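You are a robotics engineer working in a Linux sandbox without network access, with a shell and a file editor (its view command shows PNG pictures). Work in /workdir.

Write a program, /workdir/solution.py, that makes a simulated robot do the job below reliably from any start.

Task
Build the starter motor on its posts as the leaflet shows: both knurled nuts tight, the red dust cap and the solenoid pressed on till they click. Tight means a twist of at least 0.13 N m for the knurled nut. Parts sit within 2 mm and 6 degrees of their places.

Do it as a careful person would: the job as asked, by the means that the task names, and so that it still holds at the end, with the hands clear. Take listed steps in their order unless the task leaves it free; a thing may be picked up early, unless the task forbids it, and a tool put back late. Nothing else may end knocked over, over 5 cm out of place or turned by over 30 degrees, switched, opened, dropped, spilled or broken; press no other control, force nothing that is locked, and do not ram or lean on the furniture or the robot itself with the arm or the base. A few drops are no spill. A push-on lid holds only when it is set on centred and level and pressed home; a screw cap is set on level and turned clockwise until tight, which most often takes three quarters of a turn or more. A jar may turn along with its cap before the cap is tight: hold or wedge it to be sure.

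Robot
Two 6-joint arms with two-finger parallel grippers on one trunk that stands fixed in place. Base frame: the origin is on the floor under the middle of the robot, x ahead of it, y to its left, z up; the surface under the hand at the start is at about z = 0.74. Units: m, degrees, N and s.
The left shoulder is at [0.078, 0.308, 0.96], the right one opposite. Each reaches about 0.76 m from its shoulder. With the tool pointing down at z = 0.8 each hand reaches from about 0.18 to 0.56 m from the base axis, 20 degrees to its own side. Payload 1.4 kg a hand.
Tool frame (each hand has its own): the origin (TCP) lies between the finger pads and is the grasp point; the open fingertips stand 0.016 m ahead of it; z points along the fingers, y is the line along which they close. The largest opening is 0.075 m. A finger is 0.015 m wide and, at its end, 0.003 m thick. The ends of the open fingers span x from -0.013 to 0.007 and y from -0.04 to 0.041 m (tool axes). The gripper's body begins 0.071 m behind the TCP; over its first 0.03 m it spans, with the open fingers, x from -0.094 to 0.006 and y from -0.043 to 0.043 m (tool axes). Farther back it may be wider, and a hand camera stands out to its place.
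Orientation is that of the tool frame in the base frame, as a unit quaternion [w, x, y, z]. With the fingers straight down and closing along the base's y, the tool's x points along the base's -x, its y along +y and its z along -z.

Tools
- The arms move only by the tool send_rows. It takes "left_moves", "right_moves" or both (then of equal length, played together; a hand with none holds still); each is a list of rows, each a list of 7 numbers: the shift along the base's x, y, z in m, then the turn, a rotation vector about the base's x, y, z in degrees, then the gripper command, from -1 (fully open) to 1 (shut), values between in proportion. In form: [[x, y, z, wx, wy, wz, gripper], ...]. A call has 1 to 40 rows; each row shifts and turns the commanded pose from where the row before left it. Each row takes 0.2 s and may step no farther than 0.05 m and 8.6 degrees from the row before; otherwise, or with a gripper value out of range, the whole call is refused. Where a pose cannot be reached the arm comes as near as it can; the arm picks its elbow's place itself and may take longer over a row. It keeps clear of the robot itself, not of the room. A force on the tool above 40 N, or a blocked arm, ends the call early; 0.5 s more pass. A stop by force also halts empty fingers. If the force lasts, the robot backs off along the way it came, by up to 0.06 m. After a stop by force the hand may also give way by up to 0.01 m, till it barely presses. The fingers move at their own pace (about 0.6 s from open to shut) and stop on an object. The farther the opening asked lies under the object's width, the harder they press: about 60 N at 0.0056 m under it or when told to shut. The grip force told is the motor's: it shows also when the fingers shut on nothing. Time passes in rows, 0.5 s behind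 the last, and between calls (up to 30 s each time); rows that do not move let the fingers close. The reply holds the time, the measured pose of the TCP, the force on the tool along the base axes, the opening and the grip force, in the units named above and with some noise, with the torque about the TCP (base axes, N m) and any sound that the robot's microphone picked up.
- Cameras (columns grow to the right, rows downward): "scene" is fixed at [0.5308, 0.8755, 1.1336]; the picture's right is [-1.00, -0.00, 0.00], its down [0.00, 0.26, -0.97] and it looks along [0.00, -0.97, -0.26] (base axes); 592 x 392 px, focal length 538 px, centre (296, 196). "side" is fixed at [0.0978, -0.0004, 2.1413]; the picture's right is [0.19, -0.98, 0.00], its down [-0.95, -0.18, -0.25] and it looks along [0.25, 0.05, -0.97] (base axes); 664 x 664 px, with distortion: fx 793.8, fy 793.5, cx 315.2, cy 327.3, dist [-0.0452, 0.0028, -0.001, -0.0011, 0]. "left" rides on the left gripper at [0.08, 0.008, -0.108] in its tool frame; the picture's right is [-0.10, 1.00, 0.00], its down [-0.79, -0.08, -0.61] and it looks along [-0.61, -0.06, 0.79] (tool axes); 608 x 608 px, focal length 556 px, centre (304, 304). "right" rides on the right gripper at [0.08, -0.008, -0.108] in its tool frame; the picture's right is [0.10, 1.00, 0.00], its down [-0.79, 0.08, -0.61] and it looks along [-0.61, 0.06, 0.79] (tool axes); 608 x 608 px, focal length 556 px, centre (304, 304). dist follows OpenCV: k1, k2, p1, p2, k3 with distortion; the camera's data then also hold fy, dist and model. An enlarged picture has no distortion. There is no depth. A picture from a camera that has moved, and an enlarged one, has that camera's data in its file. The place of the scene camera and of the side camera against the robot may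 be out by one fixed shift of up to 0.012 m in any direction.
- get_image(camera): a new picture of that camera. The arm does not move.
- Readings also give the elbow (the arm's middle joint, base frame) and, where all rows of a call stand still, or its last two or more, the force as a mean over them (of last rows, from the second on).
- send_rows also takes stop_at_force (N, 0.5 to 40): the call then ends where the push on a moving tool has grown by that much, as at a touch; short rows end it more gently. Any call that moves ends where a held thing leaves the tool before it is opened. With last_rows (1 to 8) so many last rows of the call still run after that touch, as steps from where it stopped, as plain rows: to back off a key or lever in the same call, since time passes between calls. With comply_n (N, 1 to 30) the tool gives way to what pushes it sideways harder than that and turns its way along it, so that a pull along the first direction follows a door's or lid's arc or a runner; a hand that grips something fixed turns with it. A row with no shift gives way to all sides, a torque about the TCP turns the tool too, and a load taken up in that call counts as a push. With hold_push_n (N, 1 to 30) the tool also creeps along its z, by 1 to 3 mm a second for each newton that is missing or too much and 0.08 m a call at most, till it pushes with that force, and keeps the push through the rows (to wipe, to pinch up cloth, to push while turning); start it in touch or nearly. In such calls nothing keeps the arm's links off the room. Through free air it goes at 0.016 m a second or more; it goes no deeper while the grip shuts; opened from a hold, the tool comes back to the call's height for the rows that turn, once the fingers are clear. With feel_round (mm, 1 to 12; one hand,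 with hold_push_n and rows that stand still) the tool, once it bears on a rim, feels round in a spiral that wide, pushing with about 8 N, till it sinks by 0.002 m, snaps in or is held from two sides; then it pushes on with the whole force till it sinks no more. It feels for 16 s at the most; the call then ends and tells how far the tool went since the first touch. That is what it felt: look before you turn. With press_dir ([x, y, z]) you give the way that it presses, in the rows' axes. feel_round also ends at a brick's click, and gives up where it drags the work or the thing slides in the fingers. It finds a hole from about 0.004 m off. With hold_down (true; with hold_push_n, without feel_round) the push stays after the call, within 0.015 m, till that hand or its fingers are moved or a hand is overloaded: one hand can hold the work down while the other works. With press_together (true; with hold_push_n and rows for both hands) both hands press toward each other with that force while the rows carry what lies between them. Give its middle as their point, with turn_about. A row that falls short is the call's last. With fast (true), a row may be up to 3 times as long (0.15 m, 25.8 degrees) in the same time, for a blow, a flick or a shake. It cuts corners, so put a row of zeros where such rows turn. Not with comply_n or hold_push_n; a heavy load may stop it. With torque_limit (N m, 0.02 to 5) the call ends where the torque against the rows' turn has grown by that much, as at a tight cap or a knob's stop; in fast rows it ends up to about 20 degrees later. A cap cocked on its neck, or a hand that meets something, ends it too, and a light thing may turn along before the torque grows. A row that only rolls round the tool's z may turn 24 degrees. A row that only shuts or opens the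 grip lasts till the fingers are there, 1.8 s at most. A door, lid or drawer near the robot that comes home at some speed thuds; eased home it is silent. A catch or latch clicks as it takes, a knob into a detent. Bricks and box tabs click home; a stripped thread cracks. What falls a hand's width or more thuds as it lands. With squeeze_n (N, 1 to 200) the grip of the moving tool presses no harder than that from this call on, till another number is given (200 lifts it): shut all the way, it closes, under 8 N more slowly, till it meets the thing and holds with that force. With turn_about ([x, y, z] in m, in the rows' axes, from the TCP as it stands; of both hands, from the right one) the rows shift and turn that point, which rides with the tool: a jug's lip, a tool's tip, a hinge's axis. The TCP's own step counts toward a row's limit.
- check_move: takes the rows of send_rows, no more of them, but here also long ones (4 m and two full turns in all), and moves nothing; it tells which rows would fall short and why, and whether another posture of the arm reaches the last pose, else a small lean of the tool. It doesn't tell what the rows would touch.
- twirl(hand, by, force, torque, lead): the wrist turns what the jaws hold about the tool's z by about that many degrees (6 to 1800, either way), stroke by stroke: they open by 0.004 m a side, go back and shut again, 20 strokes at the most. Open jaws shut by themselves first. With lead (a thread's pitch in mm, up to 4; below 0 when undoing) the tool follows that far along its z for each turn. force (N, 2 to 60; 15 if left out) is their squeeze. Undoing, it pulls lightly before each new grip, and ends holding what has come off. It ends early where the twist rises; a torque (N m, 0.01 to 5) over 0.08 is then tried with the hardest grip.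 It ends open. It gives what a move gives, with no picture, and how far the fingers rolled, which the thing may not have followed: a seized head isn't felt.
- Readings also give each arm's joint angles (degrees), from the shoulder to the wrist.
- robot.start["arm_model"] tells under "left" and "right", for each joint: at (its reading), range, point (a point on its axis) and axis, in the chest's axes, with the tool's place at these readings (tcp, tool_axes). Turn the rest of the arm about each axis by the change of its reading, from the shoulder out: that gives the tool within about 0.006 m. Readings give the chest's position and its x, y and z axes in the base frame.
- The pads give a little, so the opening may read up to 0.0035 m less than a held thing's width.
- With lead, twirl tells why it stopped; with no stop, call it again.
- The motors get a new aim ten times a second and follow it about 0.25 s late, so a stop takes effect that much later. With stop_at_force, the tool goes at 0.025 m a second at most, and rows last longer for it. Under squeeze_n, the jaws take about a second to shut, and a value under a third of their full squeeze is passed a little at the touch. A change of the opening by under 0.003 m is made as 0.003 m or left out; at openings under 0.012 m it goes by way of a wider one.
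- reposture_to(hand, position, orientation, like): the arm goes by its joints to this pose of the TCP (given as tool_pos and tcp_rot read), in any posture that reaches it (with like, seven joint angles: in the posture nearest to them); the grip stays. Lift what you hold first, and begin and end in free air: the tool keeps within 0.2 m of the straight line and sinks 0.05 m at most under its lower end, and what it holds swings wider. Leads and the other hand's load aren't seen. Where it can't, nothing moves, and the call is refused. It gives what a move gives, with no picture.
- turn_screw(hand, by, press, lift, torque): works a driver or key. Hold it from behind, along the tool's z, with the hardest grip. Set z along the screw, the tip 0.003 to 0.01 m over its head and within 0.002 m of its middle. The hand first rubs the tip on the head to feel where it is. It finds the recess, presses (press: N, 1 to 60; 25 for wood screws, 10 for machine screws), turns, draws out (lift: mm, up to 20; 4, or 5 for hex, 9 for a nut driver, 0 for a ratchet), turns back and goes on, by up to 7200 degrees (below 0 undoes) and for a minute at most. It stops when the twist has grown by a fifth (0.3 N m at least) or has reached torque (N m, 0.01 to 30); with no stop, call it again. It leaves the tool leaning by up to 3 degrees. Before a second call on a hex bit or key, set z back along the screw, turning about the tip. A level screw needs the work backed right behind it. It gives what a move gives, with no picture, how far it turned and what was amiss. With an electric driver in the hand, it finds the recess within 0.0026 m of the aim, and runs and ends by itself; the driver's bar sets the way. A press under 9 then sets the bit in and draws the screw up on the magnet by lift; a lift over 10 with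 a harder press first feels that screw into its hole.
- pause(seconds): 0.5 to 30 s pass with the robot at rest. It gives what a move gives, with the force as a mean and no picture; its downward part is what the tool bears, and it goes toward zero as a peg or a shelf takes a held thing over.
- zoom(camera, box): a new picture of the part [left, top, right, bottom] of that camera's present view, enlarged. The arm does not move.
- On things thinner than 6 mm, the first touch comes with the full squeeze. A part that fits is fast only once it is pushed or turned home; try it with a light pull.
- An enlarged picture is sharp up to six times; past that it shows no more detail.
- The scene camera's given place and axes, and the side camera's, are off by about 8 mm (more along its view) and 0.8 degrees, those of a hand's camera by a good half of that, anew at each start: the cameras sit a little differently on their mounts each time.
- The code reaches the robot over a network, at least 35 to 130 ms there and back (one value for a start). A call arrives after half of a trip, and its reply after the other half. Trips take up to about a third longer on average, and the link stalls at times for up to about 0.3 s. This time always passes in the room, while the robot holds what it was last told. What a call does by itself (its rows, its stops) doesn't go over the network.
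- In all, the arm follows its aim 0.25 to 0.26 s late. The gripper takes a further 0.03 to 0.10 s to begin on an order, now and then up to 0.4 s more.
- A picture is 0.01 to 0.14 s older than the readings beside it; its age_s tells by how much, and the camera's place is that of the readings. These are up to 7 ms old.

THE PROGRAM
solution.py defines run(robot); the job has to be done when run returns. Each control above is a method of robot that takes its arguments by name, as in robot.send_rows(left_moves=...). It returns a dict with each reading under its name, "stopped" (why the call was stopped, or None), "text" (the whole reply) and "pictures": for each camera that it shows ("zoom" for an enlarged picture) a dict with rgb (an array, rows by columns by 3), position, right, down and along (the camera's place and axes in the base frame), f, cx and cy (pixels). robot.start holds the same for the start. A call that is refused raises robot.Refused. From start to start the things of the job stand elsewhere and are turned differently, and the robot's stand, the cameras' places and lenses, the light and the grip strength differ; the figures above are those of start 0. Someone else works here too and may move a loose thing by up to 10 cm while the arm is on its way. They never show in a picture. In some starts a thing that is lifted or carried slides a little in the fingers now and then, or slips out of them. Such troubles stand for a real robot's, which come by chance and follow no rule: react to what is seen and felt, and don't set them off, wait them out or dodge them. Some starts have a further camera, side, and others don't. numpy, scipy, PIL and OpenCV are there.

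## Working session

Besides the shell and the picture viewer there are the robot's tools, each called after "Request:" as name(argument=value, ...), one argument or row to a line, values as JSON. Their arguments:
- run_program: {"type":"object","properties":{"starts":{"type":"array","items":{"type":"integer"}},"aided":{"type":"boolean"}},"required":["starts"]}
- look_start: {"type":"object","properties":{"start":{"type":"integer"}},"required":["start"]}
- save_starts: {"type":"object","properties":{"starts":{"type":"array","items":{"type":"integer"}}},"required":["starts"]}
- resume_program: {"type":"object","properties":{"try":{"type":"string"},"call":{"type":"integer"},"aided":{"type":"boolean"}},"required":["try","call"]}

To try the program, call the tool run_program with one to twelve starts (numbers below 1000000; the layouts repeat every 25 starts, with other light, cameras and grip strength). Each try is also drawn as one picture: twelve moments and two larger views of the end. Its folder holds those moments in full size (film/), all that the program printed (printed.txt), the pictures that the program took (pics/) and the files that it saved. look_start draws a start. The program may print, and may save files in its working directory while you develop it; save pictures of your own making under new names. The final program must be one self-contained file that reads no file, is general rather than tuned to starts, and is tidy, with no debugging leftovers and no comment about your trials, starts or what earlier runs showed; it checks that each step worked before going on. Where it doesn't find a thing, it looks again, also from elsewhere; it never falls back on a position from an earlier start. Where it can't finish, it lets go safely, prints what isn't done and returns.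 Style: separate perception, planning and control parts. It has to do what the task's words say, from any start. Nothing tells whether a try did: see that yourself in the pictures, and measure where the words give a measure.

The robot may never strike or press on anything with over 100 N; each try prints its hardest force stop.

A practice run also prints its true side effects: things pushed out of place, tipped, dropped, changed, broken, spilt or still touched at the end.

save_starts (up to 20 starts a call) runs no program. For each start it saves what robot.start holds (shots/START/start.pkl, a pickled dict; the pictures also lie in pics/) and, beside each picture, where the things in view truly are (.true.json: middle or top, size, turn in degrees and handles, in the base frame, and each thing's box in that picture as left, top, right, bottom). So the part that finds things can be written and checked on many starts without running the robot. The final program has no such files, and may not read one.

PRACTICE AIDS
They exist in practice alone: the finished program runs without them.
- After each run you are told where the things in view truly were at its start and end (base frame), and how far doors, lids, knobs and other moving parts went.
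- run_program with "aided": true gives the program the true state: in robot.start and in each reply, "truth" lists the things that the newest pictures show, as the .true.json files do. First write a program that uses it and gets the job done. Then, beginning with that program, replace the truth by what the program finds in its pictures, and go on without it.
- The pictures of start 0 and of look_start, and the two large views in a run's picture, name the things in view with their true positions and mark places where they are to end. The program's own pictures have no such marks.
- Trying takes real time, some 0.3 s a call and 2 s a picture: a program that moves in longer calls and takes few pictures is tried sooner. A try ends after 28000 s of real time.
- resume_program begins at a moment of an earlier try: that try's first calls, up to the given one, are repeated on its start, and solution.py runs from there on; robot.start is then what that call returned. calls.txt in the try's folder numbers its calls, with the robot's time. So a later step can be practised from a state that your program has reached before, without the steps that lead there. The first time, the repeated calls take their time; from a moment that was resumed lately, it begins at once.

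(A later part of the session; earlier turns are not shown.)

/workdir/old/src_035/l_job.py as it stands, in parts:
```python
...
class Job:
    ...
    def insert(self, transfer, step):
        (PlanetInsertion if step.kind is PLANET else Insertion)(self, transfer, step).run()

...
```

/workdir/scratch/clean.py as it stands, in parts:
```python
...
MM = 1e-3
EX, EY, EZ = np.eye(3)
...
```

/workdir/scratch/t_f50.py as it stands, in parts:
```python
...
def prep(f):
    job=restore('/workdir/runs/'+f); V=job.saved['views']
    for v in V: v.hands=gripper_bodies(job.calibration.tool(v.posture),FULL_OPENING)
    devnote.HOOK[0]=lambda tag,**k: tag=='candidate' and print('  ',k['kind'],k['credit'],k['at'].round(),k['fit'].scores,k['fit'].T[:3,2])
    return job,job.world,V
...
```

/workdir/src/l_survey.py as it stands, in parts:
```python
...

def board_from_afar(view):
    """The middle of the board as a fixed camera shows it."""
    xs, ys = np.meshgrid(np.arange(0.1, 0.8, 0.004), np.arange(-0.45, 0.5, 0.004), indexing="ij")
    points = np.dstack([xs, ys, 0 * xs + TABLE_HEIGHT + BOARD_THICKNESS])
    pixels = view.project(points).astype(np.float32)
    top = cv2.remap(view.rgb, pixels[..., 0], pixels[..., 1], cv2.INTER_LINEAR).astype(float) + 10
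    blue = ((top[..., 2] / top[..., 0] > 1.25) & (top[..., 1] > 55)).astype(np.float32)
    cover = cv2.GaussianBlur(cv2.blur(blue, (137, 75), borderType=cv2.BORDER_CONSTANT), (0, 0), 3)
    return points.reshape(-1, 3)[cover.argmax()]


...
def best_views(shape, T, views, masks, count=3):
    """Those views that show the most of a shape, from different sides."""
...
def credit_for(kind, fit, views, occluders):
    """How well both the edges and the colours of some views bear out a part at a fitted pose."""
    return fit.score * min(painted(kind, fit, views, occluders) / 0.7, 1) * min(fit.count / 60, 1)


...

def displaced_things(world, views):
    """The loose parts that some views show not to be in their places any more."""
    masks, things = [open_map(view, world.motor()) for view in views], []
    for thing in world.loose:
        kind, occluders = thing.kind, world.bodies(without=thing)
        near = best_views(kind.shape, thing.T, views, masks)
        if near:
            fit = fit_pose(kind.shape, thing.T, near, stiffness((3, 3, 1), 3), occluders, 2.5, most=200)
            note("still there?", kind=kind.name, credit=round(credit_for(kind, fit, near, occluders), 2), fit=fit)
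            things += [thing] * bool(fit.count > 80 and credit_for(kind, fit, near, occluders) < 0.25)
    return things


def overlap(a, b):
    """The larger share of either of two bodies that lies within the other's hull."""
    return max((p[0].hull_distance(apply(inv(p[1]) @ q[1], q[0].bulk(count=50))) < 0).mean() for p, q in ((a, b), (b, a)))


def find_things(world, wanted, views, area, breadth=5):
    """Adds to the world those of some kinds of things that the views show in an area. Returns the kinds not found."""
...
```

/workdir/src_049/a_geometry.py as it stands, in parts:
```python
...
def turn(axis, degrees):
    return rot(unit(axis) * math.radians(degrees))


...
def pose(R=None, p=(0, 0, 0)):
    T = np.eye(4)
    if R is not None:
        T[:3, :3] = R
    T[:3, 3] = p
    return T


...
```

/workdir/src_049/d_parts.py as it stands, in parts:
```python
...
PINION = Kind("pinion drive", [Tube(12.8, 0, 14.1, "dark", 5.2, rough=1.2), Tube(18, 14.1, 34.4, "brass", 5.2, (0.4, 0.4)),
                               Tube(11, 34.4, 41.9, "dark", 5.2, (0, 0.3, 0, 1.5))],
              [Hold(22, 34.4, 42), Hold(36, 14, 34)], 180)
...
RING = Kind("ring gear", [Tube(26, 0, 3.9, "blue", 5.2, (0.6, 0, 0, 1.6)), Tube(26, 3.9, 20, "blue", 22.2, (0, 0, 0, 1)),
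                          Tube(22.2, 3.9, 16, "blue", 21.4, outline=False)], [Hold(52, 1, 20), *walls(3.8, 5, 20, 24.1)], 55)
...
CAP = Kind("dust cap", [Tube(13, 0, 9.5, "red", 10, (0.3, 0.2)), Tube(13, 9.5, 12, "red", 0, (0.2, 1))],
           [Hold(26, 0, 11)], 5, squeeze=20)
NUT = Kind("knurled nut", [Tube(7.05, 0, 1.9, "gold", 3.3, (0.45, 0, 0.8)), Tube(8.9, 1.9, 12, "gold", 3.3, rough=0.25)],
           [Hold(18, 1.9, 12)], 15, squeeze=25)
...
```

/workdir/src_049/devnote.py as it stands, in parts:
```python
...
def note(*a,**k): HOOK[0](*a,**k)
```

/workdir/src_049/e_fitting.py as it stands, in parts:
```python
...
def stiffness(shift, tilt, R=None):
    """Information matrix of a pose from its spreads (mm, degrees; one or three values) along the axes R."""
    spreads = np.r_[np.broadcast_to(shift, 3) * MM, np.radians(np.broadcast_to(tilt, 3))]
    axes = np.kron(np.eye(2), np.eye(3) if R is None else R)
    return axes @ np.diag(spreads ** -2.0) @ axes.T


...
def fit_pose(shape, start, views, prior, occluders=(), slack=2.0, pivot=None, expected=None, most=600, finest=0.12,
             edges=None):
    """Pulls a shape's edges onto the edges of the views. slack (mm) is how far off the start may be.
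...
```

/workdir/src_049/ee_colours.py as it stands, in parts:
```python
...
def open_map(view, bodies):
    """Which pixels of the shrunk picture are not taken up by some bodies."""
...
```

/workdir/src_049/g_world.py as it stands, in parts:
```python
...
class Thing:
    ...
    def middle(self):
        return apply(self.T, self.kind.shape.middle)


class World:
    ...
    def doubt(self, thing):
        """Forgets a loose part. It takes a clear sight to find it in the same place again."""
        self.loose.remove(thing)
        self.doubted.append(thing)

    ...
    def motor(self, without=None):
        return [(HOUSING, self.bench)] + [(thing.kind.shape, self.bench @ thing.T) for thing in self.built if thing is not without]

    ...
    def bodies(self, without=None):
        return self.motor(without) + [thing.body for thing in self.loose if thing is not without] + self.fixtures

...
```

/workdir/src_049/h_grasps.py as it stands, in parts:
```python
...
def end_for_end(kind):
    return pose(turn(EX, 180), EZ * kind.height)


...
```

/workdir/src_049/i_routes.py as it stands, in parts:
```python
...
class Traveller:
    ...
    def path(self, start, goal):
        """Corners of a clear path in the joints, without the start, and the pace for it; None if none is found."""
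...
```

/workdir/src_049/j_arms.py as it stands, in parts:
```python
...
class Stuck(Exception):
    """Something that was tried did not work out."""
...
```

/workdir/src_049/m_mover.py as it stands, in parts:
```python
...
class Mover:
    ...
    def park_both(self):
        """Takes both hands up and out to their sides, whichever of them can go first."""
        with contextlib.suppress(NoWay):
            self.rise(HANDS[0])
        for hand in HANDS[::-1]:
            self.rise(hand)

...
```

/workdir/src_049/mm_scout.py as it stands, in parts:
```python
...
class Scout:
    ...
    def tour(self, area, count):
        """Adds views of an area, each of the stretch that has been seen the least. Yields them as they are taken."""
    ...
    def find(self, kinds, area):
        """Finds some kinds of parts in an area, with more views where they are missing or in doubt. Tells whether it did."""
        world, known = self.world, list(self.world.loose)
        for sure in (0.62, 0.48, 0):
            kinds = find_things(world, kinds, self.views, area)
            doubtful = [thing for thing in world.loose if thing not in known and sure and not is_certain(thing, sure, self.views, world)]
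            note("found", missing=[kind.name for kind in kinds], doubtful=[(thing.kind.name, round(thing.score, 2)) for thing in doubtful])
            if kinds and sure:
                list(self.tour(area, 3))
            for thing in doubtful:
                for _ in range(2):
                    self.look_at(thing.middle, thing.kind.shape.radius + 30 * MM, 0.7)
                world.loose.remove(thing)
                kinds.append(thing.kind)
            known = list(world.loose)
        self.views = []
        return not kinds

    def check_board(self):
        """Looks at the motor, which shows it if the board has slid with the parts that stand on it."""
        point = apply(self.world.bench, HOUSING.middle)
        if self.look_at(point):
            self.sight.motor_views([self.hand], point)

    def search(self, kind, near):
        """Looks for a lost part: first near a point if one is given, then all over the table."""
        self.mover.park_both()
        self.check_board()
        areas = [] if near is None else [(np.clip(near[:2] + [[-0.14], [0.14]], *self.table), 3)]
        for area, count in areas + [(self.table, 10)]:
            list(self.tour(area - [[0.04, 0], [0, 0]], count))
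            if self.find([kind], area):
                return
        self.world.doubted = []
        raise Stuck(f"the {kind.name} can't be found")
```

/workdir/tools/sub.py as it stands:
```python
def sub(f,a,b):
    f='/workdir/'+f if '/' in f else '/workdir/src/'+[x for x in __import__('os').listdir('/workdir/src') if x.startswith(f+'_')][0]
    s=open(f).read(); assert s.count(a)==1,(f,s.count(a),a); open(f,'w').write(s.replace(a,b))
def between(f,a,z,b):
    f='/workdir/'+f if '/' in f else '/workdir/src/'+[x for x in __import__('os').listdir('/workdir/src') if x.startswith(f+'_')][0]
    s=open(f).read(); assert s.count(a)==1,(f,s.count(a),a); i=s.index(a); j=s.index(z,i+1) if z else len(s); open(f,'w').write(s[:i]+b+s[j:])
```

```bash
cd /workdir && cat src/d_parts.py src/n_handling.py
```

```text
from c_solids import *
from collections import namedtuple

TABLE_HEIGHT, BOARD_THICKNESS = 0.74, 12 * MM
BOARD_HALF, BOARD_MIDDLE = np.array([0.15, 0.275]), np.array([24.7, -14.85, -0.8]) * MM
STUD, SEAT, PIN_CIRCLE = 38.0, -58.0, 13.5
FULL_OPENING = 75 * MM
FINGER_SECTIONS = np.array([(16, 5.4, -5.45, 2.7), (5.5, 5.6, -14.9, 4.35), (-14.5, 7.4, -28.9, 6.55),
                            (-36, 7.4, -51.4, 15.6), (-51.5, 7.4, -77.4, 22), (-71, 7.4, -96, 25)])


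def finger_shape(side):
    """A finger in the tool frame, its pad at y = 0. Each section gives z, front x, back x and thickness."""
    outlines = [[(front, 0, z), (front, side * thick, z), (back, side * thick, z), (back, 0, z)]
                for z, front, back, thick in FINGER_SECTIONS]
    return Shape([Block(a, b, "black") for a, b in zip(outlines, outlines[1:])])


FINGERS = {side: finger_shape(side) for side in (-1, 1)}
GRIPPER_BODY = Shape([box(-95, 7, -46, 46, -91, -67, "black"), box(-93, -73, -16, 16, -112, -91, "black"),
                      Tube(29, -195, -91, "black", at=(-44, 0))])
CAMERA_BODY = Shape([box(-20, 76, -12, 12, -131, -119, "black"),
                     Block(*([(x, y, z) for x, z in ((89, -105), (104, -120), (85, -139), (70, -124))]
                             for y in (-22, 22)), "black")])


def gripper_bodies(tool, width):
    return [(FINGERS[side], tool @ pose(p=EY * side * width / 2)) for side in (-1, 1)] + [(GRIPPER_BODY, tool)]


def housing_shape():
    """The housing on its posts. Its frame is the bench frame: z up from the board along the motor's axis."""
    slot, seat_slot, seat = (-90, 27), (90, 45), (0, SEAT)
    solids = [Tube(32, 53, 63, "steel", 26.25, (0.4, 0.5, 0, 1.2), notch=slot),
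              Tube(32, 43, 53, "steel", 19.75, (0.5, 0.4), notch=slot),
              Tube(26.25, 43, 54, "steel", 18.55, (0, 0, 0, 1.2), notch=slot),
              Tube(22.4, 7.6, 43, "steel", 18.55, (1,)), Tube(18.55, 7.6, 11, "steel", 5.5),
              Tube(23, 54, 63, "steel", 11.35, (0.4, 0.4, 0, 1.2), at=seat, notch=seat_slot),
              Tube(23, 43, 54, "steel", 5.6, (0.5, 0.4), at=seat, notch=seat_slot),
              Tube(9.9, -0.8, 43, "black", at=(0, -64))]
    for k in (-1, 1):
        post = (k * 53, 0)
        solids += [Tube(2.9, 54, 170, "steel", bevels=(0, 1), at=(k * STUD, 0)), Tube(9.9, -0.8, 43, "black", at=post),
                   Tube(10.95, 43, 54, "steel", 5.4, (0.4, 0.4), at=post),
                   Tube(5, 43, 56, "steel", bevels=(0, 1), at=post),
                   box(k * 30, k * 46, -9.05, 9.05, 43, 54, "steel"), box(k * 6.6, k * 15.5, -41, -28, 43, 62.7, "steel")]
    return Shape(solids, slot=SLOT)


SLOT = box(-6.55, 6.55, -56, -16, 45, 63.5, "steel")
HOUSING = housing_shape()
BOARD_TOP = Shape([box(-150, 150, -275, 275, -1.2, -1, "board").placed(pose(p=BOARD_MIDDLE))])

# A place to grip: its width and extent along the part's axis (mm), where its middle lies in the tool's x and y
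# (mm), the turns about the part's axis at which it exists (None: all round), and how the fingers are turned askew
# to it (a rotation vector).
Hold = namedtuple("Hold", "width z0 z1 at turns skew", defaults=((0, 0), None, (0, 0, 0)))


class Kind:
    """A kind of part. period is the turn after which it looks the same (0: any); flips: the same upside down."""

    def __init__(self, name, solids, holds, grams, period=0, flips=False, squeeze=40, stands=True, lying_tilt=90):
        self.name, self.shape, self.holds = name, Shape(solids), holds
        self.grams, self.period, self.flips, self.squeeze = grams, period, flips, squeeze
        self.stands, self.lying_tilt = stands, lying_tilt
        self.height = self.shape.skin[:, 2].max()


def fork_solids():
    solids = [box(-12, 31.5, -4, 4, 0, 4.3, "white"), box(-0.25, 7.3, -6.1, 6.1, 4.3, 16, "white"),
              prism([(-11.8, 8.2), (-11.8, -8.2), (-15.7, -3.65), (-15.7, 3.65)], 0, 4.3, "white")]
    for k in (-1, 1):
        solids += [prism([(-31.5, k * 15.1), (-19.5, k * 15.1), (-22.7, k * 11.6), (-31.5, k * 11.6)], 0, 4.3, "white"),
                   prism([(-19.5, k * 15.1), (-11.8, k * 8.2), (-15.7, k * 3.65), (-22.7, k * 11.6)], 0, 4.3, "white")]
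    return solids


def bar(width, z0, z1, middle, angle):
    """Holds, from either side, on a bar that runs at an angle through a point."""
    return [Hold(width, z0, z1, (turn(EZ, -a) @ [*middle, 0])[:2], (a,)) for a in (angle, angle + 180)]


def walls(width, z0, z1, radius):
    return [Hold(width, z0, z1, (0, k * radius)) for k in (-1, 1)]


QUARTERS, THIRDS = (0, 90, 180, 270), (0, 120, 240)
PINION = Kind("pinion drive", [Tube(12.8, 0, 14.1, "dark", 5.2, rough=1.2), Tube(18, 14.1, 34.4, "brass", 5.2, (0.4, 0.4)),
                               Tube(11, 34.4, 41.9, "dark", 5.2, (0, 0.3, 0, 1.5))],
              [Hold(22, 34.4, 42), Hold(36, 14, 34)], 180)
FORK = Kind("shift fork", fork_solids(), bar(7.55, 4.3, 16, (3.5, 0), 90) + bar(12.2, 4.3, 16, (3.5, 0), 0), 5, period=360,
            lying_tilt=0)
RING = Kind("ring gear", [Tube(26, 0, 3.9, "blue", 5.2, (0.6, 0, 0, 1.6)), Tube(26, 3.9, 20, "blue", 22.2, (0, 0, 0, 1)),
                          Tube(22.2, 3.9, 16, "blue", 21.4, outline=False)], [Hold(52, 1, 20), *walls(3.8, 5, 20, 24.1)], 55)
CARRIER = Kind("planet carrier", [Tube(5, 0, 55, "steel", bevels=(2,)), Tube(18.95, 55, 58.9, "steel", bevels=(0.6, 0.6))]
               + [Tube(2.45, 58.9, 67.1, "steel", bevels=(0, 0.6), at=heading(a)[:2] * PIN_CIRCLE) for a in THIRDS],
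               [Hold(37.9, 55.3, 58.7), Hold(10, 2, 55)], 50, period=120, stands=False, lying_tilt=76)
PLANET = Kind("planet gear", [Tube(8.5, 0, 8, "dark", 2.68, rough=0.4)], [Hold(16, 0, 8)], 10, flips=True, squeeze=25)
TOOTH_PITCH = 24
TOOTHED_PLANET = Shape([Tube(7.03, 0, 8.1, "dark", 2.69)] + [Tooth((6.88, 1.05), (8.49, 0.4), 8.1, a, "dark") for a in range(0, 360, TOOTH_PITCH)])
COVER = Kind("gear cover plate", [Tube(22, 0, 3, "brass", 5.5, (1,)), Tube(26, 3, 5, "brass", 5.5, (0.3, 0.3)),
                                  Tube(10, 5, 13, "brass", 5.5, (0, 0.3, 0, 1.5))], [Hold(20, 5, 13)], 80,
             lying_tilt=0)
ARMATURE = Kind("armature", [Tube(5.2, 0, 8.8, "dark", rough=0.5), Tube(5.1, 8.8, 24.3, "steel"),
                             Tube(18.7, 24.3, 32.2, "copper", rough=0.5), Tube(21.3, 32.2, 64.3, "dark", rough=0.4),
                             Tube(18.7, 64.3, 71, "copper", rough=0.5), Tube(12.4, 71, 87, "copper", rough=0.3),
                             Tube(4, 87, 102, "steel", bevels=(0, 1.2))],
                [Hold(24.6, 71, 87), Hold(42.4, 32, 64), Hold(8, 87, 101)], 480, squeeze=60, stands=False)
LABEL = Label(30.1, 31.3, 51.6, 180, 50)
FRAME = Kind("field frame", [Tube(30, 0, 80, "black", 26.36, (0.4, 0.4, 1.2, 1.2)),
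                             Tube(26.36, 14, 66, "black", 22.2, (0, 0, 1.2, 1.2)), LABEL],
             [Hold(60, 0, 80), *walls(3.64, 66, 80, 28.2)], 460, period=360, squeeze=60)
BRUSH_PLATE = Kind("brush plate", [Tube(26, 0, 4, "brown", 13.25, (1,)), Tube(30, 4, 6, "brown", 13.25, (0.4, 0.4))]
                   + [box(14.75, 23.75, -5, 5, 6, 14, "gold", yaw=a) for a in QUARTERS]
                   + [box(12.9, 14.75, -3.75, 3.75, 7.5, 13, "black", yaw=a) for a in QUARTERS],
                   [Hold(47.5, 6, 14, turns=QUARTERS), Hold(60, 4, 6)], 30, period=90, lying_tilt=0)
BRACKET = Kind("end bracket", [Tube(29.9, 0, 10, "steel", 26.5, (0.4, 0.3)), Tube(29.9, 10, 14, "steel", 4.26, (0.3, 0.4)),
                               Tube(9.9, 14, 24, "steel", 4.26, (0, 0.4))]
               + [Tube(7.95, 8, 14, "steel", 3.3, (0.3, 0.3), at=(k * STUD, 0), notch=(90 + 90 * k, 40)) for k in (-1, 1)]
               + [box(k * 28, k * 33, -6.5, 6.5, 8, 14, "steel") for k in (-1, 1)],
               [Hold(20, 14, 24), Hold(60, 0, 14)], 90, period=180, lying_tilt=0)
CAP = Kind("dust cap", [Tube(13, 0, 9.5, "red", 10, (0.3, 0.2)), Tube(13, 9.5, 12, "red", 0, (0.2, 1))],
           [Hold(26, 0, 11)], 5, squeeze=20)
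NUT = Kind("knurled nut", [Tube(7.05, 0, 1.9, "gold", 3.3, (0.45, 0, 0.8)), Tube(8.9, 1.9, 12, "gold", 3.3, rough=0.25)],
           [Hold(18, 1.9, 12)], 15, squeeze=25)
PLUNGER = Kind("solenoid plunger", [Tube(11, 0, 34, "steel", bevels=(1, 1.3)), Tube(3.9, 34, 45, "steel", bevels=(0, 1.2))],
               [Hold(22, 0, 33), Hold(8, 34, 44)], 60)
SPRING = Kind("return spring", [Tube(6.05, 0, 20.6, "dark", 5.05, rough=0.3)], [Hold(12.6, 0, 20.6)], 5, flips=True, squeeze=15)
SOLENOID = Kind("solenoid", [Tube(21, 0, 48, "brass", 11.35, (0.3, 0.3, 2)), Tube(20, 48, 62, "black", 0, (0, 2))]
                + [prism([heading(a)[:2] * 6.4 + (k * 10, 0) for a in range(0, 360, 60)], 62, 65.8, "copper") for k in (-1, 1)]
                + [Tube(3.4, 65.8, 72.6, "copper", at=(k * 10, 0)) for k in (-1, 1)], [Hold(42, 0, 48)], 300, period=180, squeeze=60)
HOLDERS = Shape([Tube(13.7, -0.8, top, "white", 5.5, (0, 0.5, 0, 0.8), at=at) for at, top in (((133.2, -80.3), 40.7), ((124.5, 120.1), 20.7))])
LEAFLET = Shape([Block(*([(x + dx, y, z) for x, y, z in ((0, -210, 2), (0, 210, 2), (149, 210, 259), (149, -210, 259))]
                         for dx in (4, 0)), "white")])
KINDS = (PINION, FORK, RING, CARRIER, PLANET, COVER, ARMATURE, FRAME, BRUSH_PLATE, BRACKET, CAP, NUT, PLUNGER, SPRING,
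         SOLENOID)

# A tight spot on a part's way down: the height of its foot there, the height on the part that meets the spot, the
# play (all mm), and whether the spot belongs to the step's base rather than to the housing.
Gate = namedtuple("Gate", "height lead play on_base", defaults=(False,))
# A step of the leaflet. seat: x, y, z (mm) and turn of the part in the bench frame. slide: how far above its seat
# the part is guided well enough to be let go. base: an earlier part, with play of its own, that this one goes onto.
# tilts: how the tool may lean against the part's axis. lean: how far the part is held leaning toward the motor's axis.
ANY_TILT = -180, 180
Step = namedtuple("Step", "kind seat gates slide base tilts lean", defaults=(None, ANY_TILT, 0))
STEPS = [Step(PINION, (0, 0, 11, 0), [Gate(40, 14, 1.7)], 22),
         Step(FORK, (0, -27.8, 46, -90), [Gate(58.7, 4, 0.9), Gate(52.5, 0, 1.3)], 8),
         Step(RING, (0, 0, 54, 0), [Gate(63, 0, 2.0)], 4),
         Step(CARRIER, (0, 0, 3, 0), [Gate(58, 0, 2.2)], 36),
         *[Step(PLANET, (*heading(a)[:2] * PIN_CIRCLE, 62, 0), [Gate(74, 0, 1.5, True), Gate(70, 0, 0.9, True)], 10, CARRIER,
                (-45, -10), 7) for a in THIRDS],
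         Step(COVER, (0, 0, 71, 0), [Gate(74, 0, 1.8)], 0),
         Step(ARMATURE, (0, 0, 62, 0), [Gate(84, 0, 1.6)], 0),
         Step(FRAME, (0, 0, 63, 0), [Gate(170, 0, 4), Gate(112, 14, 2.2, True), Gate(76, 0, 1.5)], 4, ARMATURE),
         Step(BRUSH_PLATE, (0, 0, 139, 45), [Gate(170, 0, 4), Gate(149, 0, 1.0, True)], 0, ARMATURE),
         Step(BRACKET, (0, 0, 145, 0), [Gate(162, 8, 1.3)], 4),
         Step(CAP, (0, 0, 160, 0), [Gate(169, 0, 1.0)], 0),
         *[Step(NUT, (k * STUD, 0, 159, 0), [Gate(170, 0, 1.2)], 0) for k in (1, -1)],
         Step(PLUNGER, (0, SEAT, 54, 0), [Gate(63, 0, 1.7)], 3),
         Step(SPRING, (0, SEAT, 88.7, 0), [Gate(99.7, 0, 1.9, True)], 4, PLUNGER),
         Step(SOLENOID, (0, SEAT, 63, 0), [Gate(110, 0, 4, True), Gate(88, 0, 2.5, True)], 0, PLUNGER)]


def seat_pose(step):
    return pose(turn(EZ, step.seat[3]), np.array(step.seat[:3]) * MM)


def steps_of(kind):
    return [step for step in STEPS if step.kind is kind]


PLANET_SET = Shape([solid.placed(seat_pose(step)) for step in steps_of(PLANET) for solid in PLANET.shape.solids])
from mm_scout import *


class Skill:
    """Something that one hand does in the course of a transfer."""

    def __init__(self, job, hand):
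        self.rig, self.sight, self.mover, self.world = job.rig, job.sight, job.mover, job.world
        self.hand, self.arm = hand, job.rig.arms[hand]

    @property
    def tool(self):
        return self.rig.tool(self.hand)

    def let_go(self, opening):
        """Opens the fingers. Where something keeps them from it, they hold on to what they have."""
        load = self.arm.load
        self.rig.let_go(self.hand, opening)
        if load and self.arm.width < load.width + MM:
            self.rig.shut(self.hand, load.kind.squeeze)
            self.arm.hold(load)
            raise BadGrip(f"the fingers have no room to open from the {load.kind.name}")

    def withdraw(self, way):
        self.arm.exit = [self.tool[:3, 3] + way]
        self.rig.go_straight(self.hand, raised(self.tool, way), 0.012)
        self.arm.exit = []


class Picking(Skill):
    """Takes up a loose part."""

    def __init__(self, job, transfer):
        super().__init__(job, transfer.hand)
        self.site, self.take, self.thing = transfer.source, transfer.take, transfer.source.thing
        self.grip, self.planned = self.site.grips.tools[self.take.index], self.site.tools(self.take.index)

    @property
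    def goal(self):
        return self.thing.T @ self.grip

    def locate(self):
        """Measures the part from where the hand's camera is. Tells whether it was seen."""
        thing, kind = self.thing, self.thing.kind
        view = self.sight.picture(self.hand, thing.middle, kind.shape.radius + 15 * MM)
        occluders = self.world.bodies(without=thing)
        fit = self.sight.measure_thing(thing, view, 10)
        turned = refined(kind, fit.T, [view], occluders, stiffness((2, 2, 0.7), (2, 2, 10)))
        if gap(turned.T, fit.T)[1] > 10 and support(kind, turned, [view], occluders) > 1.08 * support(kind, fit, [view], occluders):
            fit = turned
        note("locate", [view], [(kind.shape, fit.seen_at)], fit=fit, moved=motion_between(thing.T, fit.T, thing.middle), paint=round(painted(kind, fit, [view], occluders), 2))
        seen = fit.score > 0.62 or (fit.score > 0.35 and credit_for(kind, fit, [view], occluders) > 0.27)
        if seen:
            thing.T, self.arm.fix = spun_toward(kind, fit.T, thing.T), fit.T @ inv(fit.seen_at[0])
        return seen

    def gone(self):
        self.world.doubt(self.thing)
        return Lost(self.thing.kind, self.thing.middle, "is not where it was")

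    def inspect(self):
        thing, skin = self.thing, self.thing.kind.shape.skin

        def preference(lines):
            length = np.linalg.norm(lines, axis=1)
            return 4 * length + np.abs(lines[:, 2] / length + 0.75)

        if not self.mover.look_from(self.hand, apply(thing.T, skin[::len(skin) // 20 + 1]), (0.18, 0.23, 0.3), preference,
                                    self.world.bodies(without=thing)):
            raise Stuck(f"the {thing.kind.name} can't be seen")
        if not self.locate():
            raise self.gone()

    def approach(self):
        """Brings the open hand to the start of its way in, measuring the part from as near as it can."""
        hand, take = self.hand, self.take
        nearer = [raised(self.goal, unit(take.way) * d) for d in np.arange(min(np.linalg.norm(take.way), 0.05), 0.012, -0.005)]
        shares = [self.sight.would_show(hand, tool, take.opening, self.thing) for tool in nearer]
        self.mover.make_room(hand, [self.goal, raised(self.goal, take.way)])
        doubted = self.world.is_doubted(self.thing)
        if max(shares) < 0.5 or doubted:
            self.inspect()
        self.mover.go_to(hand, raised(self.goal, take.way), take.opening)
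        self.arm.exit = [self.tool[:3, 3]]
        if max(shares) >= 0.5:
            lookout = next(tool for tool, share in zip(nearer, shares) if share > max(shares) - 0.1)
            if gap(lookout, self.tool)[0] > 8 * MM:
                self.rig.go_straight(hand, lookout, 0.02, rest=1, free=True)
            if not self.locate() and not doubted:
                raise self.gone()
        distance, angle = gap(self.goal, self.planned)
        if distance > 9 * MM or angle > 12:
            raise Stuck(f"the {self.thing.kind.name} lies otherwise than was planned for")

    def feel_ground(self):
        """Sets the open fingertips lightly on the ground round the part, to learn how high the hand truly is."""
        rig, hand, arm = self.rig, self.hand, self.arm
        spot = self.thing.middle - EZ * self.thing.kind.height / 2

        def over_ground(tool):
            return apply(tool, gripper_points(np.array([arm.width]))[0])[:, 2].min() - spot[2]

        sink = jacobian(hand, rig.joints(hand), spot)[2, 1]
        rig.go_straight(hand, raised(self.goal, -EZ * (over_ground(self.goal) + 3 * MM)), 0.006, rest=1)
        for _ in range(4):
            before = over_ground(self.tool)
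            rig.step_joints(hand, SHOULDER_JOINT * 3 * MM / -sink, rest=1)
            error = over_ground(self.tool)
            note("touch", before=before / MM, error=error / MM, strain=arm.strain)
            if before - error < 0.7 * MM and arm.strain[1] > 0.25:
                break
        line = spot - apply(self.tool, self.rig.calibration.mount(hand)[:3, 3])
        arm.fix = shifted(arm.fix, line / -line[2] * np.clip(error + 0.2 * MM, -3.5 * MM, 3.5 * MM))
        rig.go_straight(hand, self.goal, 0.006, rest=2, free=True)

    def lift(self):
        """Takes the gripped part into free air. If that takes more force than its weight, the hand leaves it."""
        rig, hand, arm, take, gripped = self.rig, self.hand, self.arm, self.take, self.tool
        lifted = raised(gripped, EZ * self.site.headroom)
        arm.exit = [lifted[:3, 3], lifted[:3, 3] + take.carry]
        for goal, stride in ((lifted, 0.008), (raised(lifted, take.carry), 0.015)):
            rig.go_straight(hand, goal, stride)
            note("lifted", lag=np.linalg.norm(jacobian(hand, arm.q, arm_chain(hand, arm.q)[0][:3, 3])[:3] @ arm.strain) / MM, strain=arm.strain)
            if arm.is_held_back(25 * MM):
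                rig.go_straight(hand, gripped, 0.008, rest=1)
                self.let_go(take.opening)
                self.withdraw(take.way)
                raise Lost(self.thing.kind, self.thing.middle, "does not come free")
        arm.exit = []

    def run(self):
        rig, hand, arm, thing, take = self.rig, self.hand, self.arm, self.thing, self.take
        grip = self.site.grips.listed[self.site.grips.group[take.index]]
        self.approach()
        rig.go_straight(hand, raised(self.goal, unit(take.way) * 4 * MM), 0.015, rest=2, free=True)
        if grip.shallow:
            self.feel_ground()
        tolerances = (1.0, 1.0, 0.4, 3, 3, 4) if grip.shallow else (1.3, 1.3, 1.0, 2, 2, 3)
        rig.settle(hand, self.goal, EZ * 13 * MM, tolerances, 7)
        note("at grip", miss=motion_between(self.tool, self.goal, self.goal[:3, 3]))
        rig.shut(hand, thing.kind.squeeze)
        note("shut", width=arm.width, miss=motion_between(self.tool, self.goal, self.goal[:3, 3]))
        width = np.clip(arm.width + 1.2 * MM, grip.width - grip.slack, grip.width)
        if abs(arm.width - width + 1.2 * MM) > 3.5 * MM or arm.width < 0.4 * width:
            self.let_go(take.opening)
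            self.withdraw(take.way)
            raise Stuck(f"the grip has missed the {thing.kind.name}")
        held = inv(self.tool) @ thing.T
        arm.hold(Load(thing.kind, shifted(held, EY * (inv(self.grip) - held)[1, 3]), grip._replace(width=width, slack=0.0)))
        self.world.loose.remove(thing)
        self.lift()


class Placing(Skill):
    """Puts down what a hand holds."""

    def __init__(self, job, transfer):
        super().__init__(job, transfer.hand)
        self.site, self.give, self.load = transfer.target, transfer.give, self.arm.load
        self.planned = self.site.tools(self.give.index)
        if self.load.kind.flips and (self.planned @ self.load.T)[:3, 2] @ self.site.T[:3, 2] < 0:
            self.load.T = self.load.T @ end_for_end(self.load.kind)

    def tool_for(self, T):
        """The tool pose that has the part at a pose, turned about its axis as near as it can be to the plan."""
        return spun_toward(self.load.kind, T, self.planned @ self.load.T) @ inv(self.load.T)


class SettingDown(Placing):
    """Sets a part down on the board, to be gripped anew."""

    def run(self):
        rig, hand, arm, give = self.rig, self.hand, self.arm, self.give
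        goal = self.tool_for(self.site.T)
        above = raised(goal, EZ * self.site.headroom)
        self.mover.make_room(hand, [goal, raised(above, give.carry)])
        self.mover.go_to(hand, raised(above, give.carry))
        arm.exit = [above[:3, 3], self.tool[:3, 3]]
        rig.go_straight(hand, above, 0.012, rest=2, free=True)
        rig.settle(hand, above, self.load.middle, (4, 4, 3, 1.5, 1.5, 5), 2)
        rig.go_straight(hand, raised(goal, -EZ * 2 * MM), 0.004, rest=1)
        sink = jacobian(hand, rig.joints(hand), apply(goal, self.load.middle))[2, 1]
        for _ in range(5):
            before = self.tool[2, 3]
            rig.step_joints(hand, SHOULDER_JOINT * 3 * MM / -sink, rest=1)
            note("set", over=(self.tool[2, 3] - goal[2, 3]) / MM, strain=arm.strain)
            if before - self.tool[2, 3] < MM and arm.strain[1] > 0.25:
                break
        rest = come_to_rest(self.world, self.load.kind, self.tool @ self.load.T)
        self.let_go(give.opening)
        self.world.loose.append(Thing(self.load.kind, rest))
        self.withdraw(give.way)
```

```bash
cd /workdir && cat src/p_job.py && ls runs/049_start71/*.pkl && cat tools/sub.py
```

```text
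from o_insertion import *

ATTEMPTS, SEARCHES = 20, 6
SEAT_SIGHTS = (0, 0.7), (50, 0.55), (-40, 0.85), (-50, 0.5), (30, 0.8)


class Job:
    """Builds the motor step by step, and tries again where something goes wrong."""

    def __init__(self, robot):
        self.robot = robot
        self.calibration = Calibration(robot.start)
        self.world = World(self.calibration.bench())
        self.rig = Rig(robot, self.calibration)
        self.sight = Sight(robot, self.rig, self.calibration, self.world)
        self.mover = Mover(self.rig, self.calibration, self.world)
        self.scout = Scout(self)
        self.last_seen, self.nuts_tight = {}, False
        self.seat_sights = itertools.cycle(SEAT_SIGHTS)

    def holder(self):
        return next((hand for hand in HANDS if self.rig.arms[hand].load), None)

    def way_to_fetch(self, step):
        """The first move for the handiest loose part of a step's kind, or else for another that is in its way."""
        world = self.world
        things = [thing for thing in world.loose if thing.kind is step.kind]
        things = [thing for thing in things if world.on_motor(thing.middle)] or things
        plans = [next_transfer(Site(Setting(world, thing), thing.T), step) for thing in things]
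        transfer = min(plans, key=lambda plan: plan[1])[0]
        for thing in things:
            if transfer is None and not world.on_motor(thing.middle) and thing.score > CLEAR_CREDIT:
                transfer = awkward_move(world, thing, step)
        if transfer is None:
            world.doubt(things[0])
            raise Lost(step.kind, things[0].middle, "can't be gripped where it seems to lie")
        return transfer

    def plan(self, step, direct):
        """The next move toward doing a step. Unless it may be direct, a held part is set down first."""
        if hand := self.holder():
            here = InHand(self.world, hand, self.rig.arms[hand].load)
            transfer = (here.setting.thing.kind is step.kind and next_transfer(here, step, direct)[0]) or way_down(here)
            if transfer is None:
                raise Stuck(f"there is no way to set the {here.setting.thing.kind.name} down")
        else:
            transfer = self.way_to_fetch(step)
        note("==", kind=transfer.target.thing.kind.name, hand=transfer.hand, cost=round(transfer.cost, 1), tilt=transfer.target.grips.tilt[transfer.give.index], lift=transfer.give.lift, direct=bool(transfer.target.step))
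        return transfer

    def perform(self, skill):
        """Runs a skill. The pose of the hand at which one has failed is shunned from then on."""
        try:
            return skill.run()
        except Stuck:
            self.world.failed_tools.append((skill.hand, skill.planned))
            raise

    def look_at_seat(self, step):
        """Views of a step's seat from both hands, each time from other places."""
        kind, views, (aside, steepness) = step.kind, [], next(self.seat_sights)
        points = apply(self.world.seat(step), np.array([heading(a) * kind.shape.girth * 0.8 + EZ * kind.height for a in range(0, 360, 45)]))
        for hand in HANDS:
            def preference(lines):
                length = np.linalg.norm(lines, axis=1)
                return 4 * length + np.abs(lines[:, 2] / length + steepness) + lines @ heading(SIDE[hand] * (90 + aside)) / length

            self.mover.park(other(hand))
            if self.mover.look_from(hand, points, (0.2, 0.25, 0.31), preference, self.world.motor()):
                views += self.sight.seat_views([hand], step)
        return views

    def check_seat(self, step, views):
        """Books a part as built if the views show it on its seat, and as loose if they show it near there."""
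        world, kind, seat = self.world, step.kind, self.world.seat(step)
        if kind is NUT:
            seat = shifted(seat, EZ * (NutInsertion.THREAD - step.seat[2]) * MM)
        self.last_seen[kind] = seat[:3, 3]
        for again in (False, True):
            views = self.look_at_seat(step) if again or not views else views
            fit = self.sight.measure_seated(kind, seat, views)
            seen = any(view.anchored for view in views) and fit.score > 0.45 + 0.1 * (kind is PLANET) and credit_for(kind, fit, views, world.motor()) > 0.25
            note("after", views, [(kind.shape, fit.seen_at), (world.motor_shape(), [world.bench] * 2)], fit=fit, moved=motion_between(seat, fit.T, seat[:3, 3]), anchors=np.array([v.anchor_score for v in views]), paint=round(painted(kind, fit, views, world.motor()), 2))
            if seen and is_seated(kind, fit.T, seat):
                world.built.append(Thing(kind, inv(world.bench) @ (fit.T if kind in LOOSELY_SEATED else seat)))
                if kind is PLANET:
                    world.turn_carrier(wrap(yaw_of(world.built[-1].middle), CARRIER.period))
                return True
        if seen:
            world.loose.append(Thing(kind, fit.T))
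        return False

    def recover(self, trouble):
        """Takes both hands back into free air after a trouble."""
        note("TROUBLE", trouble=trouble)
        print(f"Trying again, since {trouble}.")
        if isinstance(trouble, Lost):
            self.last_seen[trouble.kind] = trouble.where
        try:
            for hand, arm in self.rig.arms.items():
                if arm.grip > 0.99 and not arm.load:
                    self.rig.let_go(hand, arm.width + 10 * MM)
                self.mover.back_out(hand)
            if isinstance(trouble, NoWay):
                with contextlib.suppress(NoWay):
                    self.mover.park_both()
        except Stuck as further:
            self.recover(further)

    def is_missing(self, kind):
        known = self.world.built + self.world.loose + [arm.load for arm in self.rig.arms.values() if arm.load]
        return sum(thing.kind is kind for thing in known) < sum(step.kind is kind for step in STEPS)

    def find_again(self, step):
        """Looks for a lost part. Tells whether it has turned up on its seat."""
        where = self.last_seen.get(step.kind)
        if where is not None and np.linalg.norm((where - self.world.seat(step)[:3, 3])[:2]) < 0.03 and self.check_seat(step, []):
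            return True
        if self.is_missing(step.kind):
            self.scout.search(step.kind, where)
        return False

    def build(self, step):
        """Puts a part on its seat, by way of the board where it has to be gripped anew."""
        kind, world, failures, searches = step.kind, self.world, 0, 0
        world.failed_tools = []
        for _ in range(ATTEMPTS):
            searches += self.is_missing(kind)
            if searches > SEARCHES:
                break
            try:
                for lost in [lost for lost in self.last_seen if lost is not kind and self.is_missing(lost)]:
                    self.scout.search(lost, self.last_seen.pop(lost))
                if self.is_missing(kind) and self.find_again(step):
                    return
                transfer = self.plan(step, direct=failures < 2)
                if not self.holder():
                    failures = 0
                    self.perform(Picking(self, transfer))
                if transfer.target.step is None:
                    self.perform(SettingDown(self, transfer))
                elif self.check_seat(step, self.perform(INSERTIONS.get(kind, Insertion)(self, transfer))):
                    return
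            except Stuck as trouble:
                failures += 1 + isinstance(trouble, BadGrip)
                self.recover(trouble)
        raise Stuck(f"the {kind.name} could not be put in its place")

    def set_carrier(self):
        """Turns the carrier back to its place, where putting on the planets has moved it."""
        for attempt in range(7):
            try:
                self.sight.measure_planets(self.look_at_seat(*steps_of(CARRIER)))
                if abs(self.world.carrier_turn) < 3.5 + 0.3 * attempt:
                    return
                self.perform(Nudging(self))
            except Stuck as trouble:
                self.recover(trouble)
        if abs(self.world.carrier_turn) > 6:
            raise Stuck("the planet carrier could not be turned to its place")

    def tighten(self):
        """Runs both nuts down before either is pulled tight, so that the bracket stays level."""
        far, near = zip(steps_of(NUT), [thing for thing in self.world.built if thing.kind is NUT])
        for (step, nut), tight in ((far, False), (near, True), (far, True)):
            self.world.failed_tools = []
            for _ in range(8):
                try:
                    self.perform(Tightening(self, step, nut, tight))
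                    break
                except Stuck as trouble:
                    self.recover(trouble)
            else:
                raise Stuck("a nut could not be tightened")
        self.nuts_tight = True

    def prepare(self):
        self.scout.calibrate(view_of(self.robot.start["pictures"]["scene"]))
        self.scout.survey([step.kind for step in STEPS])

    def assemble(self):
        for step in STEPS[len(self.world.built):]:
            self.build(step)
            if step is steps_of(PLANET)[-1]:
                self.set_carrier()
            if step is steps_of(NUT)[-1]:
                self.tighten()

    def stand_clear(self):
        """Sets down whatever is still held, and parks both hands."""
        for _ in range(4):
            try:
                if hand := self.holder():
                    transfer = way_down(InHand(self.world, hand, self.rig.arms[hand].load))
                    if transfer:
                        self.perform(SettingDown(self, transfer))
                self.mover.park_both()
                return
            except Stuck as trouble:
                self.recover(trouble)

    def left_to_do(self):
        return [f"fit the {step.kind.name}" for step in STEPS[len(self.world.built):]] + ["tighten the nuts"] * (not self.nuts_tight)


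def run(robot):
    job = Job(robot)
    try:
        job.prepare()
        job.assemble()
    except Stuck as trouble:
        print(f"Stopped, since {trouble}. Not done: {', '.join(job.left_to_do())}.")
    else:
        print("The starter motor is built.")
    job.stand_clear()
runs/049_start71/crash.pkl
runs/049_start71/end.pkl
runs/049_start71/find065.pkl
runs/049_start71/find082.pkl
runs/049_start71/find088.pkl
runs/049_start71/find100.pkl
runs/049_start71/find107.pkl
runs/049_start71/find118.pkl
runs/049_start71/find124.pkl
runs/049_start71/find134.pkl
runs/049_start71/find142.pkl
runs/049_start71/find153.pkl
runs/049_start71/find159.pkl
runs/049_start71/find167.pkl
runs/049_start71/find173.pkl
runs/049_start71/log.pkl
runs/049_start71/s0.pkl
def sub(f,a,b):
    f='/workdir/'+f if '/' in f else '/workdir/src/'+[x for x in __import__('os').listdir('/workdir/src') if x.startswith(f+'_')][0]
    s=open(f).read(); assert s.count(a)==1,(f,s.count(a),a); open(f,'w').write(s.replace(a,b))
def between(f,a,z,b):
    f='/workdir/'+f if '/' in f else '/workdir/src/'+[x for x in __import__('os').listdir('/workdir/src') if x.startswith(f+'_')][0]
    s=open(f).read(); assert s.count(a)==1,(f,s.count(a),a); i=s.index(a); j=s.index(z,i+1) if z else len(s); open(f,'w').write(s[:i]+b+s[j:])
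```

```bash
cd /workdir && grep -n "def end_for_end" -A6 src/*.py && grep -n "end_for_end" src/*.py && cat > scratch/t_f71.py <<'EOF'
from t_f50 import *
for n in ('082','088','107'):
    job,w,V=prep('049_start71/find%s.pkl'%n)
    print(n,job.saved['area'].round(3).tolist(),len(V),[k.name for k in job.saved['kinds']])
    d=displaced_things(w,V); w.loose=[t for t in w.loose if t not in d]
    t0=time.time()
    print(find_things(w,[PINION]+[t.kind for t in d],V,job.saved['area']),[(t.kind.name,t.middle/MM,t.score) for t in w.loose[-2:]],time.time()-t0)
EOF
cd scratch && timeout 550 python3 t_f71.py
```

```text
src/h_grasps.py:34:def end_for_end(kind):
src/h_grasps.py-35-    return pose(turn(EX, 180), EZ * kind.height)
src/h_grasps.py-36-
src/h_grasps.py-37-
src/h_grasps.py-38-# An aim of the tool at a hold is a row of: its turn about the part's axis, its tilt, a point of its pads (mm from their
src/h_grasps.py-39-# middle, and from their tips), and the height on the part (mm) that this point is put at.
src/h_grasps.py-40-def usual_aims(kind, hold):
src/h_grasps.py:25:    return np.concatenate([turns, end_for_end(kind) @ turns]) if kind.flips else turns
src/h_grasps.py:34:def end_for_end(kind):
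src/k_sight.py:30:            turned = refit(kind.shape, fit.T, pose(turn(EZ, by)) @ (end_for_end(kind) if flip else np.eye(4)))
src/l_survey.py:206:    return T @ (np.concatenate([turns, end_for_end(kind) @ turns]) if kind in (NUT, CAP, RING) else turns)
src/n_handling.py:162:            self.load.T = self.load.T @ end_for_end(self.load.kind)
082 [[0.448, -0.465], [0.693, -0.185]] 10 ['pinion drive']
   pinion drive 0.06 [ 680. -297.  758.] [0.3  0.11 0.33] [-0.08  1.    0.03]
   pinion drive 0.03 [ 669. -287.  758.] [0.3  0.11 0.23] [0.25 0.97 0.05]
   planet carrier 0.05 [ 671. -291.  753.] [0.19 0.17 0.47] [-0.64  0.74  0.2 ]
   planet carrier 0.14 [ 620. -218.  753.] [0.25 0.22 0.19] [0.97 0.05 0.23]
   planet carrier 0.26 [ 621. -256.  753.] [0.26 0.19 0.3 ] [ 0.07 -0.99  0.12]
[<d_parts.Kind object at 0x7f35e8f05fd0>, <d_parts.Kind object at 0x7f35e93fb360>] [('shift fork', array([569.3 ,  76.88, 751.94]), np.float64(0.7612558238972308)), ('solenoid plunger', array([208.54, -47.49, 762.45]), np.float64(0.6736225037211849))] 2.332212448120117
088 [[0.178, -0.549], [0.693, 0.431]] 16 ['pinion drive']
   pinion drive 0.75 [ 580. -148.  756.] [0.77 0.73 0.76] [0.53 0.85 0.01]
   planet carrier 0.26 [675. 138. 753.] [0.04 0.56 0.11] [-0.46 -0.85  0.27]
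   planet carrier 0.59 [ 559. -102.  758.] [0.65 0.58 0.55] [-0.59  0.66  0.46]
   planet carrier 0.17 [192.  28. 753.] [0.22 0.08] [-0.96 -0.07  0.28]
[] [('pinion drive', array([ 580.44, -148.24,  757.9 ]), np.float64(0.7488586605063405)), ('planet carrier', array([ 558.62, -101.97,  758.85]), np.float64(0.5931703394536963))] 5.303771734237671
107 [[0.178, -0.549], [0.693, 0.431]] 16 ['pinion drive']
   pinion drive 0.58 [ 574. -145.  758.] [0.53 0.64 0.58] [ 0.52  0.85 -0.03]
   pinion drive 0.23 [ 556. -139.  766.] [0.34 0.42 0.27] [ 0.58 -0.12  0.8 ]
   pinion drive 0.03 [ 613. -144.  758.] [0.14 0.26 0.32] [-0.99  0.12 -0.1 ]
   planet carrier 0.6 [ 558. -101.  759.] [0.58 0.59 0.63] [-0.59  0.66  0.46]
   planet carrier 0.27 [ 623. -217.  753.] [0.21 0.3  0.32] [0.31 0.92 0.23]
   planet carrier 0.29 [544. -88. 786.] [0.32 0.13 0.34] [ 0.02  0.02 -1.  ]
[] [('pinion drive', array([ 573.68, -144.76,  757.91]), np.float64(0.5789052618915469)), ('planet carrier', array([ 557.73, -100.67,  758.77]), np.float64(0.5998525984836187))] 5.952417612075806
```

```bash
cd /workdir && python3 - <<'EOF'
import sys; sys.path.insert(0,'tools')
from sub import *
sub('l','''    return T @ (np.concatenate([turns, end_for_end(kind) @ turns]) if kind in (NUT, CAP, RING) else turns)
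''','''    if kind in TURNING_HEIGHTS:
        turns = np.concatenate([turns, pose(turn(EX, 180), EZ * 2 * TURNING_HEIGHTS[kind]) @ turns])
    return T @ turns
''')
sub('l','''

def board_from_afar(view):''','''# Parts that look much the same when they are turned end for end about a point at some height of their axis.
TURNING_HEIGHTS = {kind: kind.height / 2 for kind in (NUT, CAP, RING)} | {PINION: 24.25 * MM}


def board_from_afar(view):''')
between('l','def displaced_things','def overlap','''def displaced_things(world, views, area):
    """The loose parts of an area that some views show not to be in their places any more."""
    masks, things = [open_map(view, world.motor()) for view in views], []
    for thing in world.loose:
        kind, occluders = thing.kind, world.bodies(without=thing)
        near = best_views(kind.shape, thing.T, views, masks)
        if near and (area[0] < thing.middle[:2]).all() and (thing.middle[:2] < area[1]).all():
            fit = fit_pose(kind.shape, thing.T, near, stiffness((3, 3, 1), 3), occluders, 2.5, most=200)
            note("still there?", kind=kind.name, credit=round(credit_for(kind, fit, near, occluders), 2), fit=fit)
            if fit.count > 80 and credit_for(kind, fit, near, occluders) < 0.25:
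                things.append(thing)
    return things


''')
sub('mm','''where they are missing or in doubt. Tells whether it did."""''','''where they are missing or in doubt. Returns those not found."""''')
sub('mm','''        return not kinds
''','''        return kinds
''')
between('mm','    def search(self, kind, near):',None,'''    def search(self, kind, near):
        """Looks for a lost part, and for others that have been moved: first near a point if one is given, then all over the table."""
        self.mover.park_both()
        self.check_board()
        missing = [kind]
        areas = [] if near is None else [(np.clip(near[:2] + [[-0.14], [0.14]], *self.table), 3)]
        for area, count in areas + [(self.table, 10)]:
            list(self.tour(area - [[0.04, 0], [0, 0]], count))
            for thing in displaced_things(self.world, self.views, area):
                self.world.loose.remove(thing)
                missing.append(thing.kind)
            missing = self.find(missing, area)
            if not missing:
                return
        self.world.doubted = []
        raise Stuck(f"the {missing[0].name} can't be found")
''')
EOF
sed -n 1,14p src/l_survey.py; grep -n "\.find(" src/*.py dev/*.py; sed -n 10,60p src/k_sight.py
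```

```text
from k_sight import *

CELL = 2.5 * MM
LEAST_CREDIT, CLEAR_CREDIT = 0.3, 0.52
# Parts are looked for in this order. Those of one tier may look alike, and compete for what is seen.
TIERS = ([FRAME], [ARMATURE, CAP], [SOLENOID, RING, BRUSH_PLATE], [BRACKET, COVER, PINION], [CARRIER, PLUNGER, FORK],
         [NUT, PLANET, SPRING])
KEY_PAINTS = {kind: kind.shape.paints[:1] for kind in KINDS} | {ARMATURE: ["copper"], PINION: ["brass", "dark"], SOLENOID: ["brass", "black"]}
# Parts that look much the same when they are turned end for end about a point at some height of their axis.
TURNING_HEIGHTS = {kind: kind.height / 2 for kind in (NUT, CAP, RING)} | {PINION: 24.25 * MM}


def board_from_afar(view):
    """The middle of the board as a fixed camera shows it."""
src/mm_scout.py:92:        self.find(kinds, self.table)
src/mm_scout.py:129:            missing = self.find(missing, area)
dev/devjob.py:81:        V=job.scout.views; before=list(job.world.loose); ok=Scout.find(job.scout,kinds,area); loose=job.world.loose; job.world.loose=before
dev/layouts.py:15:        st=pickle.load(open(f'/workdir/shots/{s}/start.pkl','rb')); v=t_house.mkview(st['pictures']['scene']); c,q=t_house.board_middle(v); f,C=t_house.find(v,c); H=(f.T,c); pickle.dump(H,open(f'/workdir/scratch/house_{s}.pkl','wb'))
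    if kind in (FRAME, BRUSH_PLATE) and abs(wrap(yaw_of(T[:3, 0]) - yaw_of(seat[:3, 0]), kind.period)) > 5.5:
        return False
    return math.hypot(x, y) < (6 if kind is PLANET else 2.3) and z < 1.7 and angle_between(T[:3, 2], EZ) < 4.5


def fit_part(kind, start, views, prior, occluders, slack, pivot=None, expected=None, most=600):
    """Fits a part that is seen from near by. However they are turned, a planet is fitted tooth for tooth, and the
    field frame by its label."""
    pivot, expected = kind.shape.middle if pivot is None else pivot, start if expected is None else expected

    def refit(shape, T, motion):
        return fit_pose(shape, T @ motion, views, prior, occluders, 1.0, apply(inv(motion), pivot), expected @ motion, most)

    fit = fit_pose(kind.shape, start, views, prior, occluders, slack, pivot, expected, most)
    if kind is PLANET:
        motions = spins(np.arange(3) * TOOTH_PITCH / 3)
        return max((refit(TOOTHED_PLANET, T, motion) for T in (fit.T, start) for motion in motions), key=lambda fit: fit.score)
    if kind is FRAME and fit.score > 0.4:
        by, flip, _ = label_turn(fit, views, occluders)
        if by or flip:
            turned = refit(kind.shape, fit.T, pose(turn(EZ, by)) @ (end_for_end(kind) if flip else np.eye(4)))
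            return turned if (turned.scores > fit.scores - 0.07).all() else fit
    return fit


class Sight:
    """Takes pictures with the hands' cameras and measures in them."""

    def __init__(self, robot, rig, calibration, world):
        self.robot, self.rig, self.calibration, self.world = robot, rig, calibration, world
        self.lenses, self.balances = {hand: view_of(robot.start["pictures"][hand]) for hand in HANDS}, {}

    def would_show(self, hand, tool, width, thing):
        """The share of a loose part that a hand's camera would see from a pose."""
        lens = self.lenses[hand]
        view = View(lens.rgb, lens.f, lens.centre, tool @ self.calibration.mount(hand))
        points = apply(thing.T, thing.kind.shape.skin[::len(thing.kind.shape.skin) // 60 + 1])
        occluders = self.world.bodies(without=thing) + gripper_bodies(tool, width)
        return (view.shows(view.project(points), 25) & ~hidden(view.eye, points, occluders)).mean()

    def picture(self, hand, around=None, radius=0.0):
        """A view from a hand's camera, enlarged to a radius round a point where that gains much."""
        camera = self.calibration.camera(self.rig.arms[hand].posture)
        lens, picture = self.lenses[hand], None
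        if around is not None:
            whole = View(lens.rgb, lens.f, lens.centre, camera)
            half = max(radius / whole.pixel_size(around), lens.size.min() / 8)
            if half < 0.36 * lens.size.min():
                middle = np.clip(whole.project(around), half, lens.size - half)
                picture = self.robot.zoom(camera=hand, box=np.r_[middle - half, middle + half].tolist())["pictures"]["zoom"]
        if picture is None:
```

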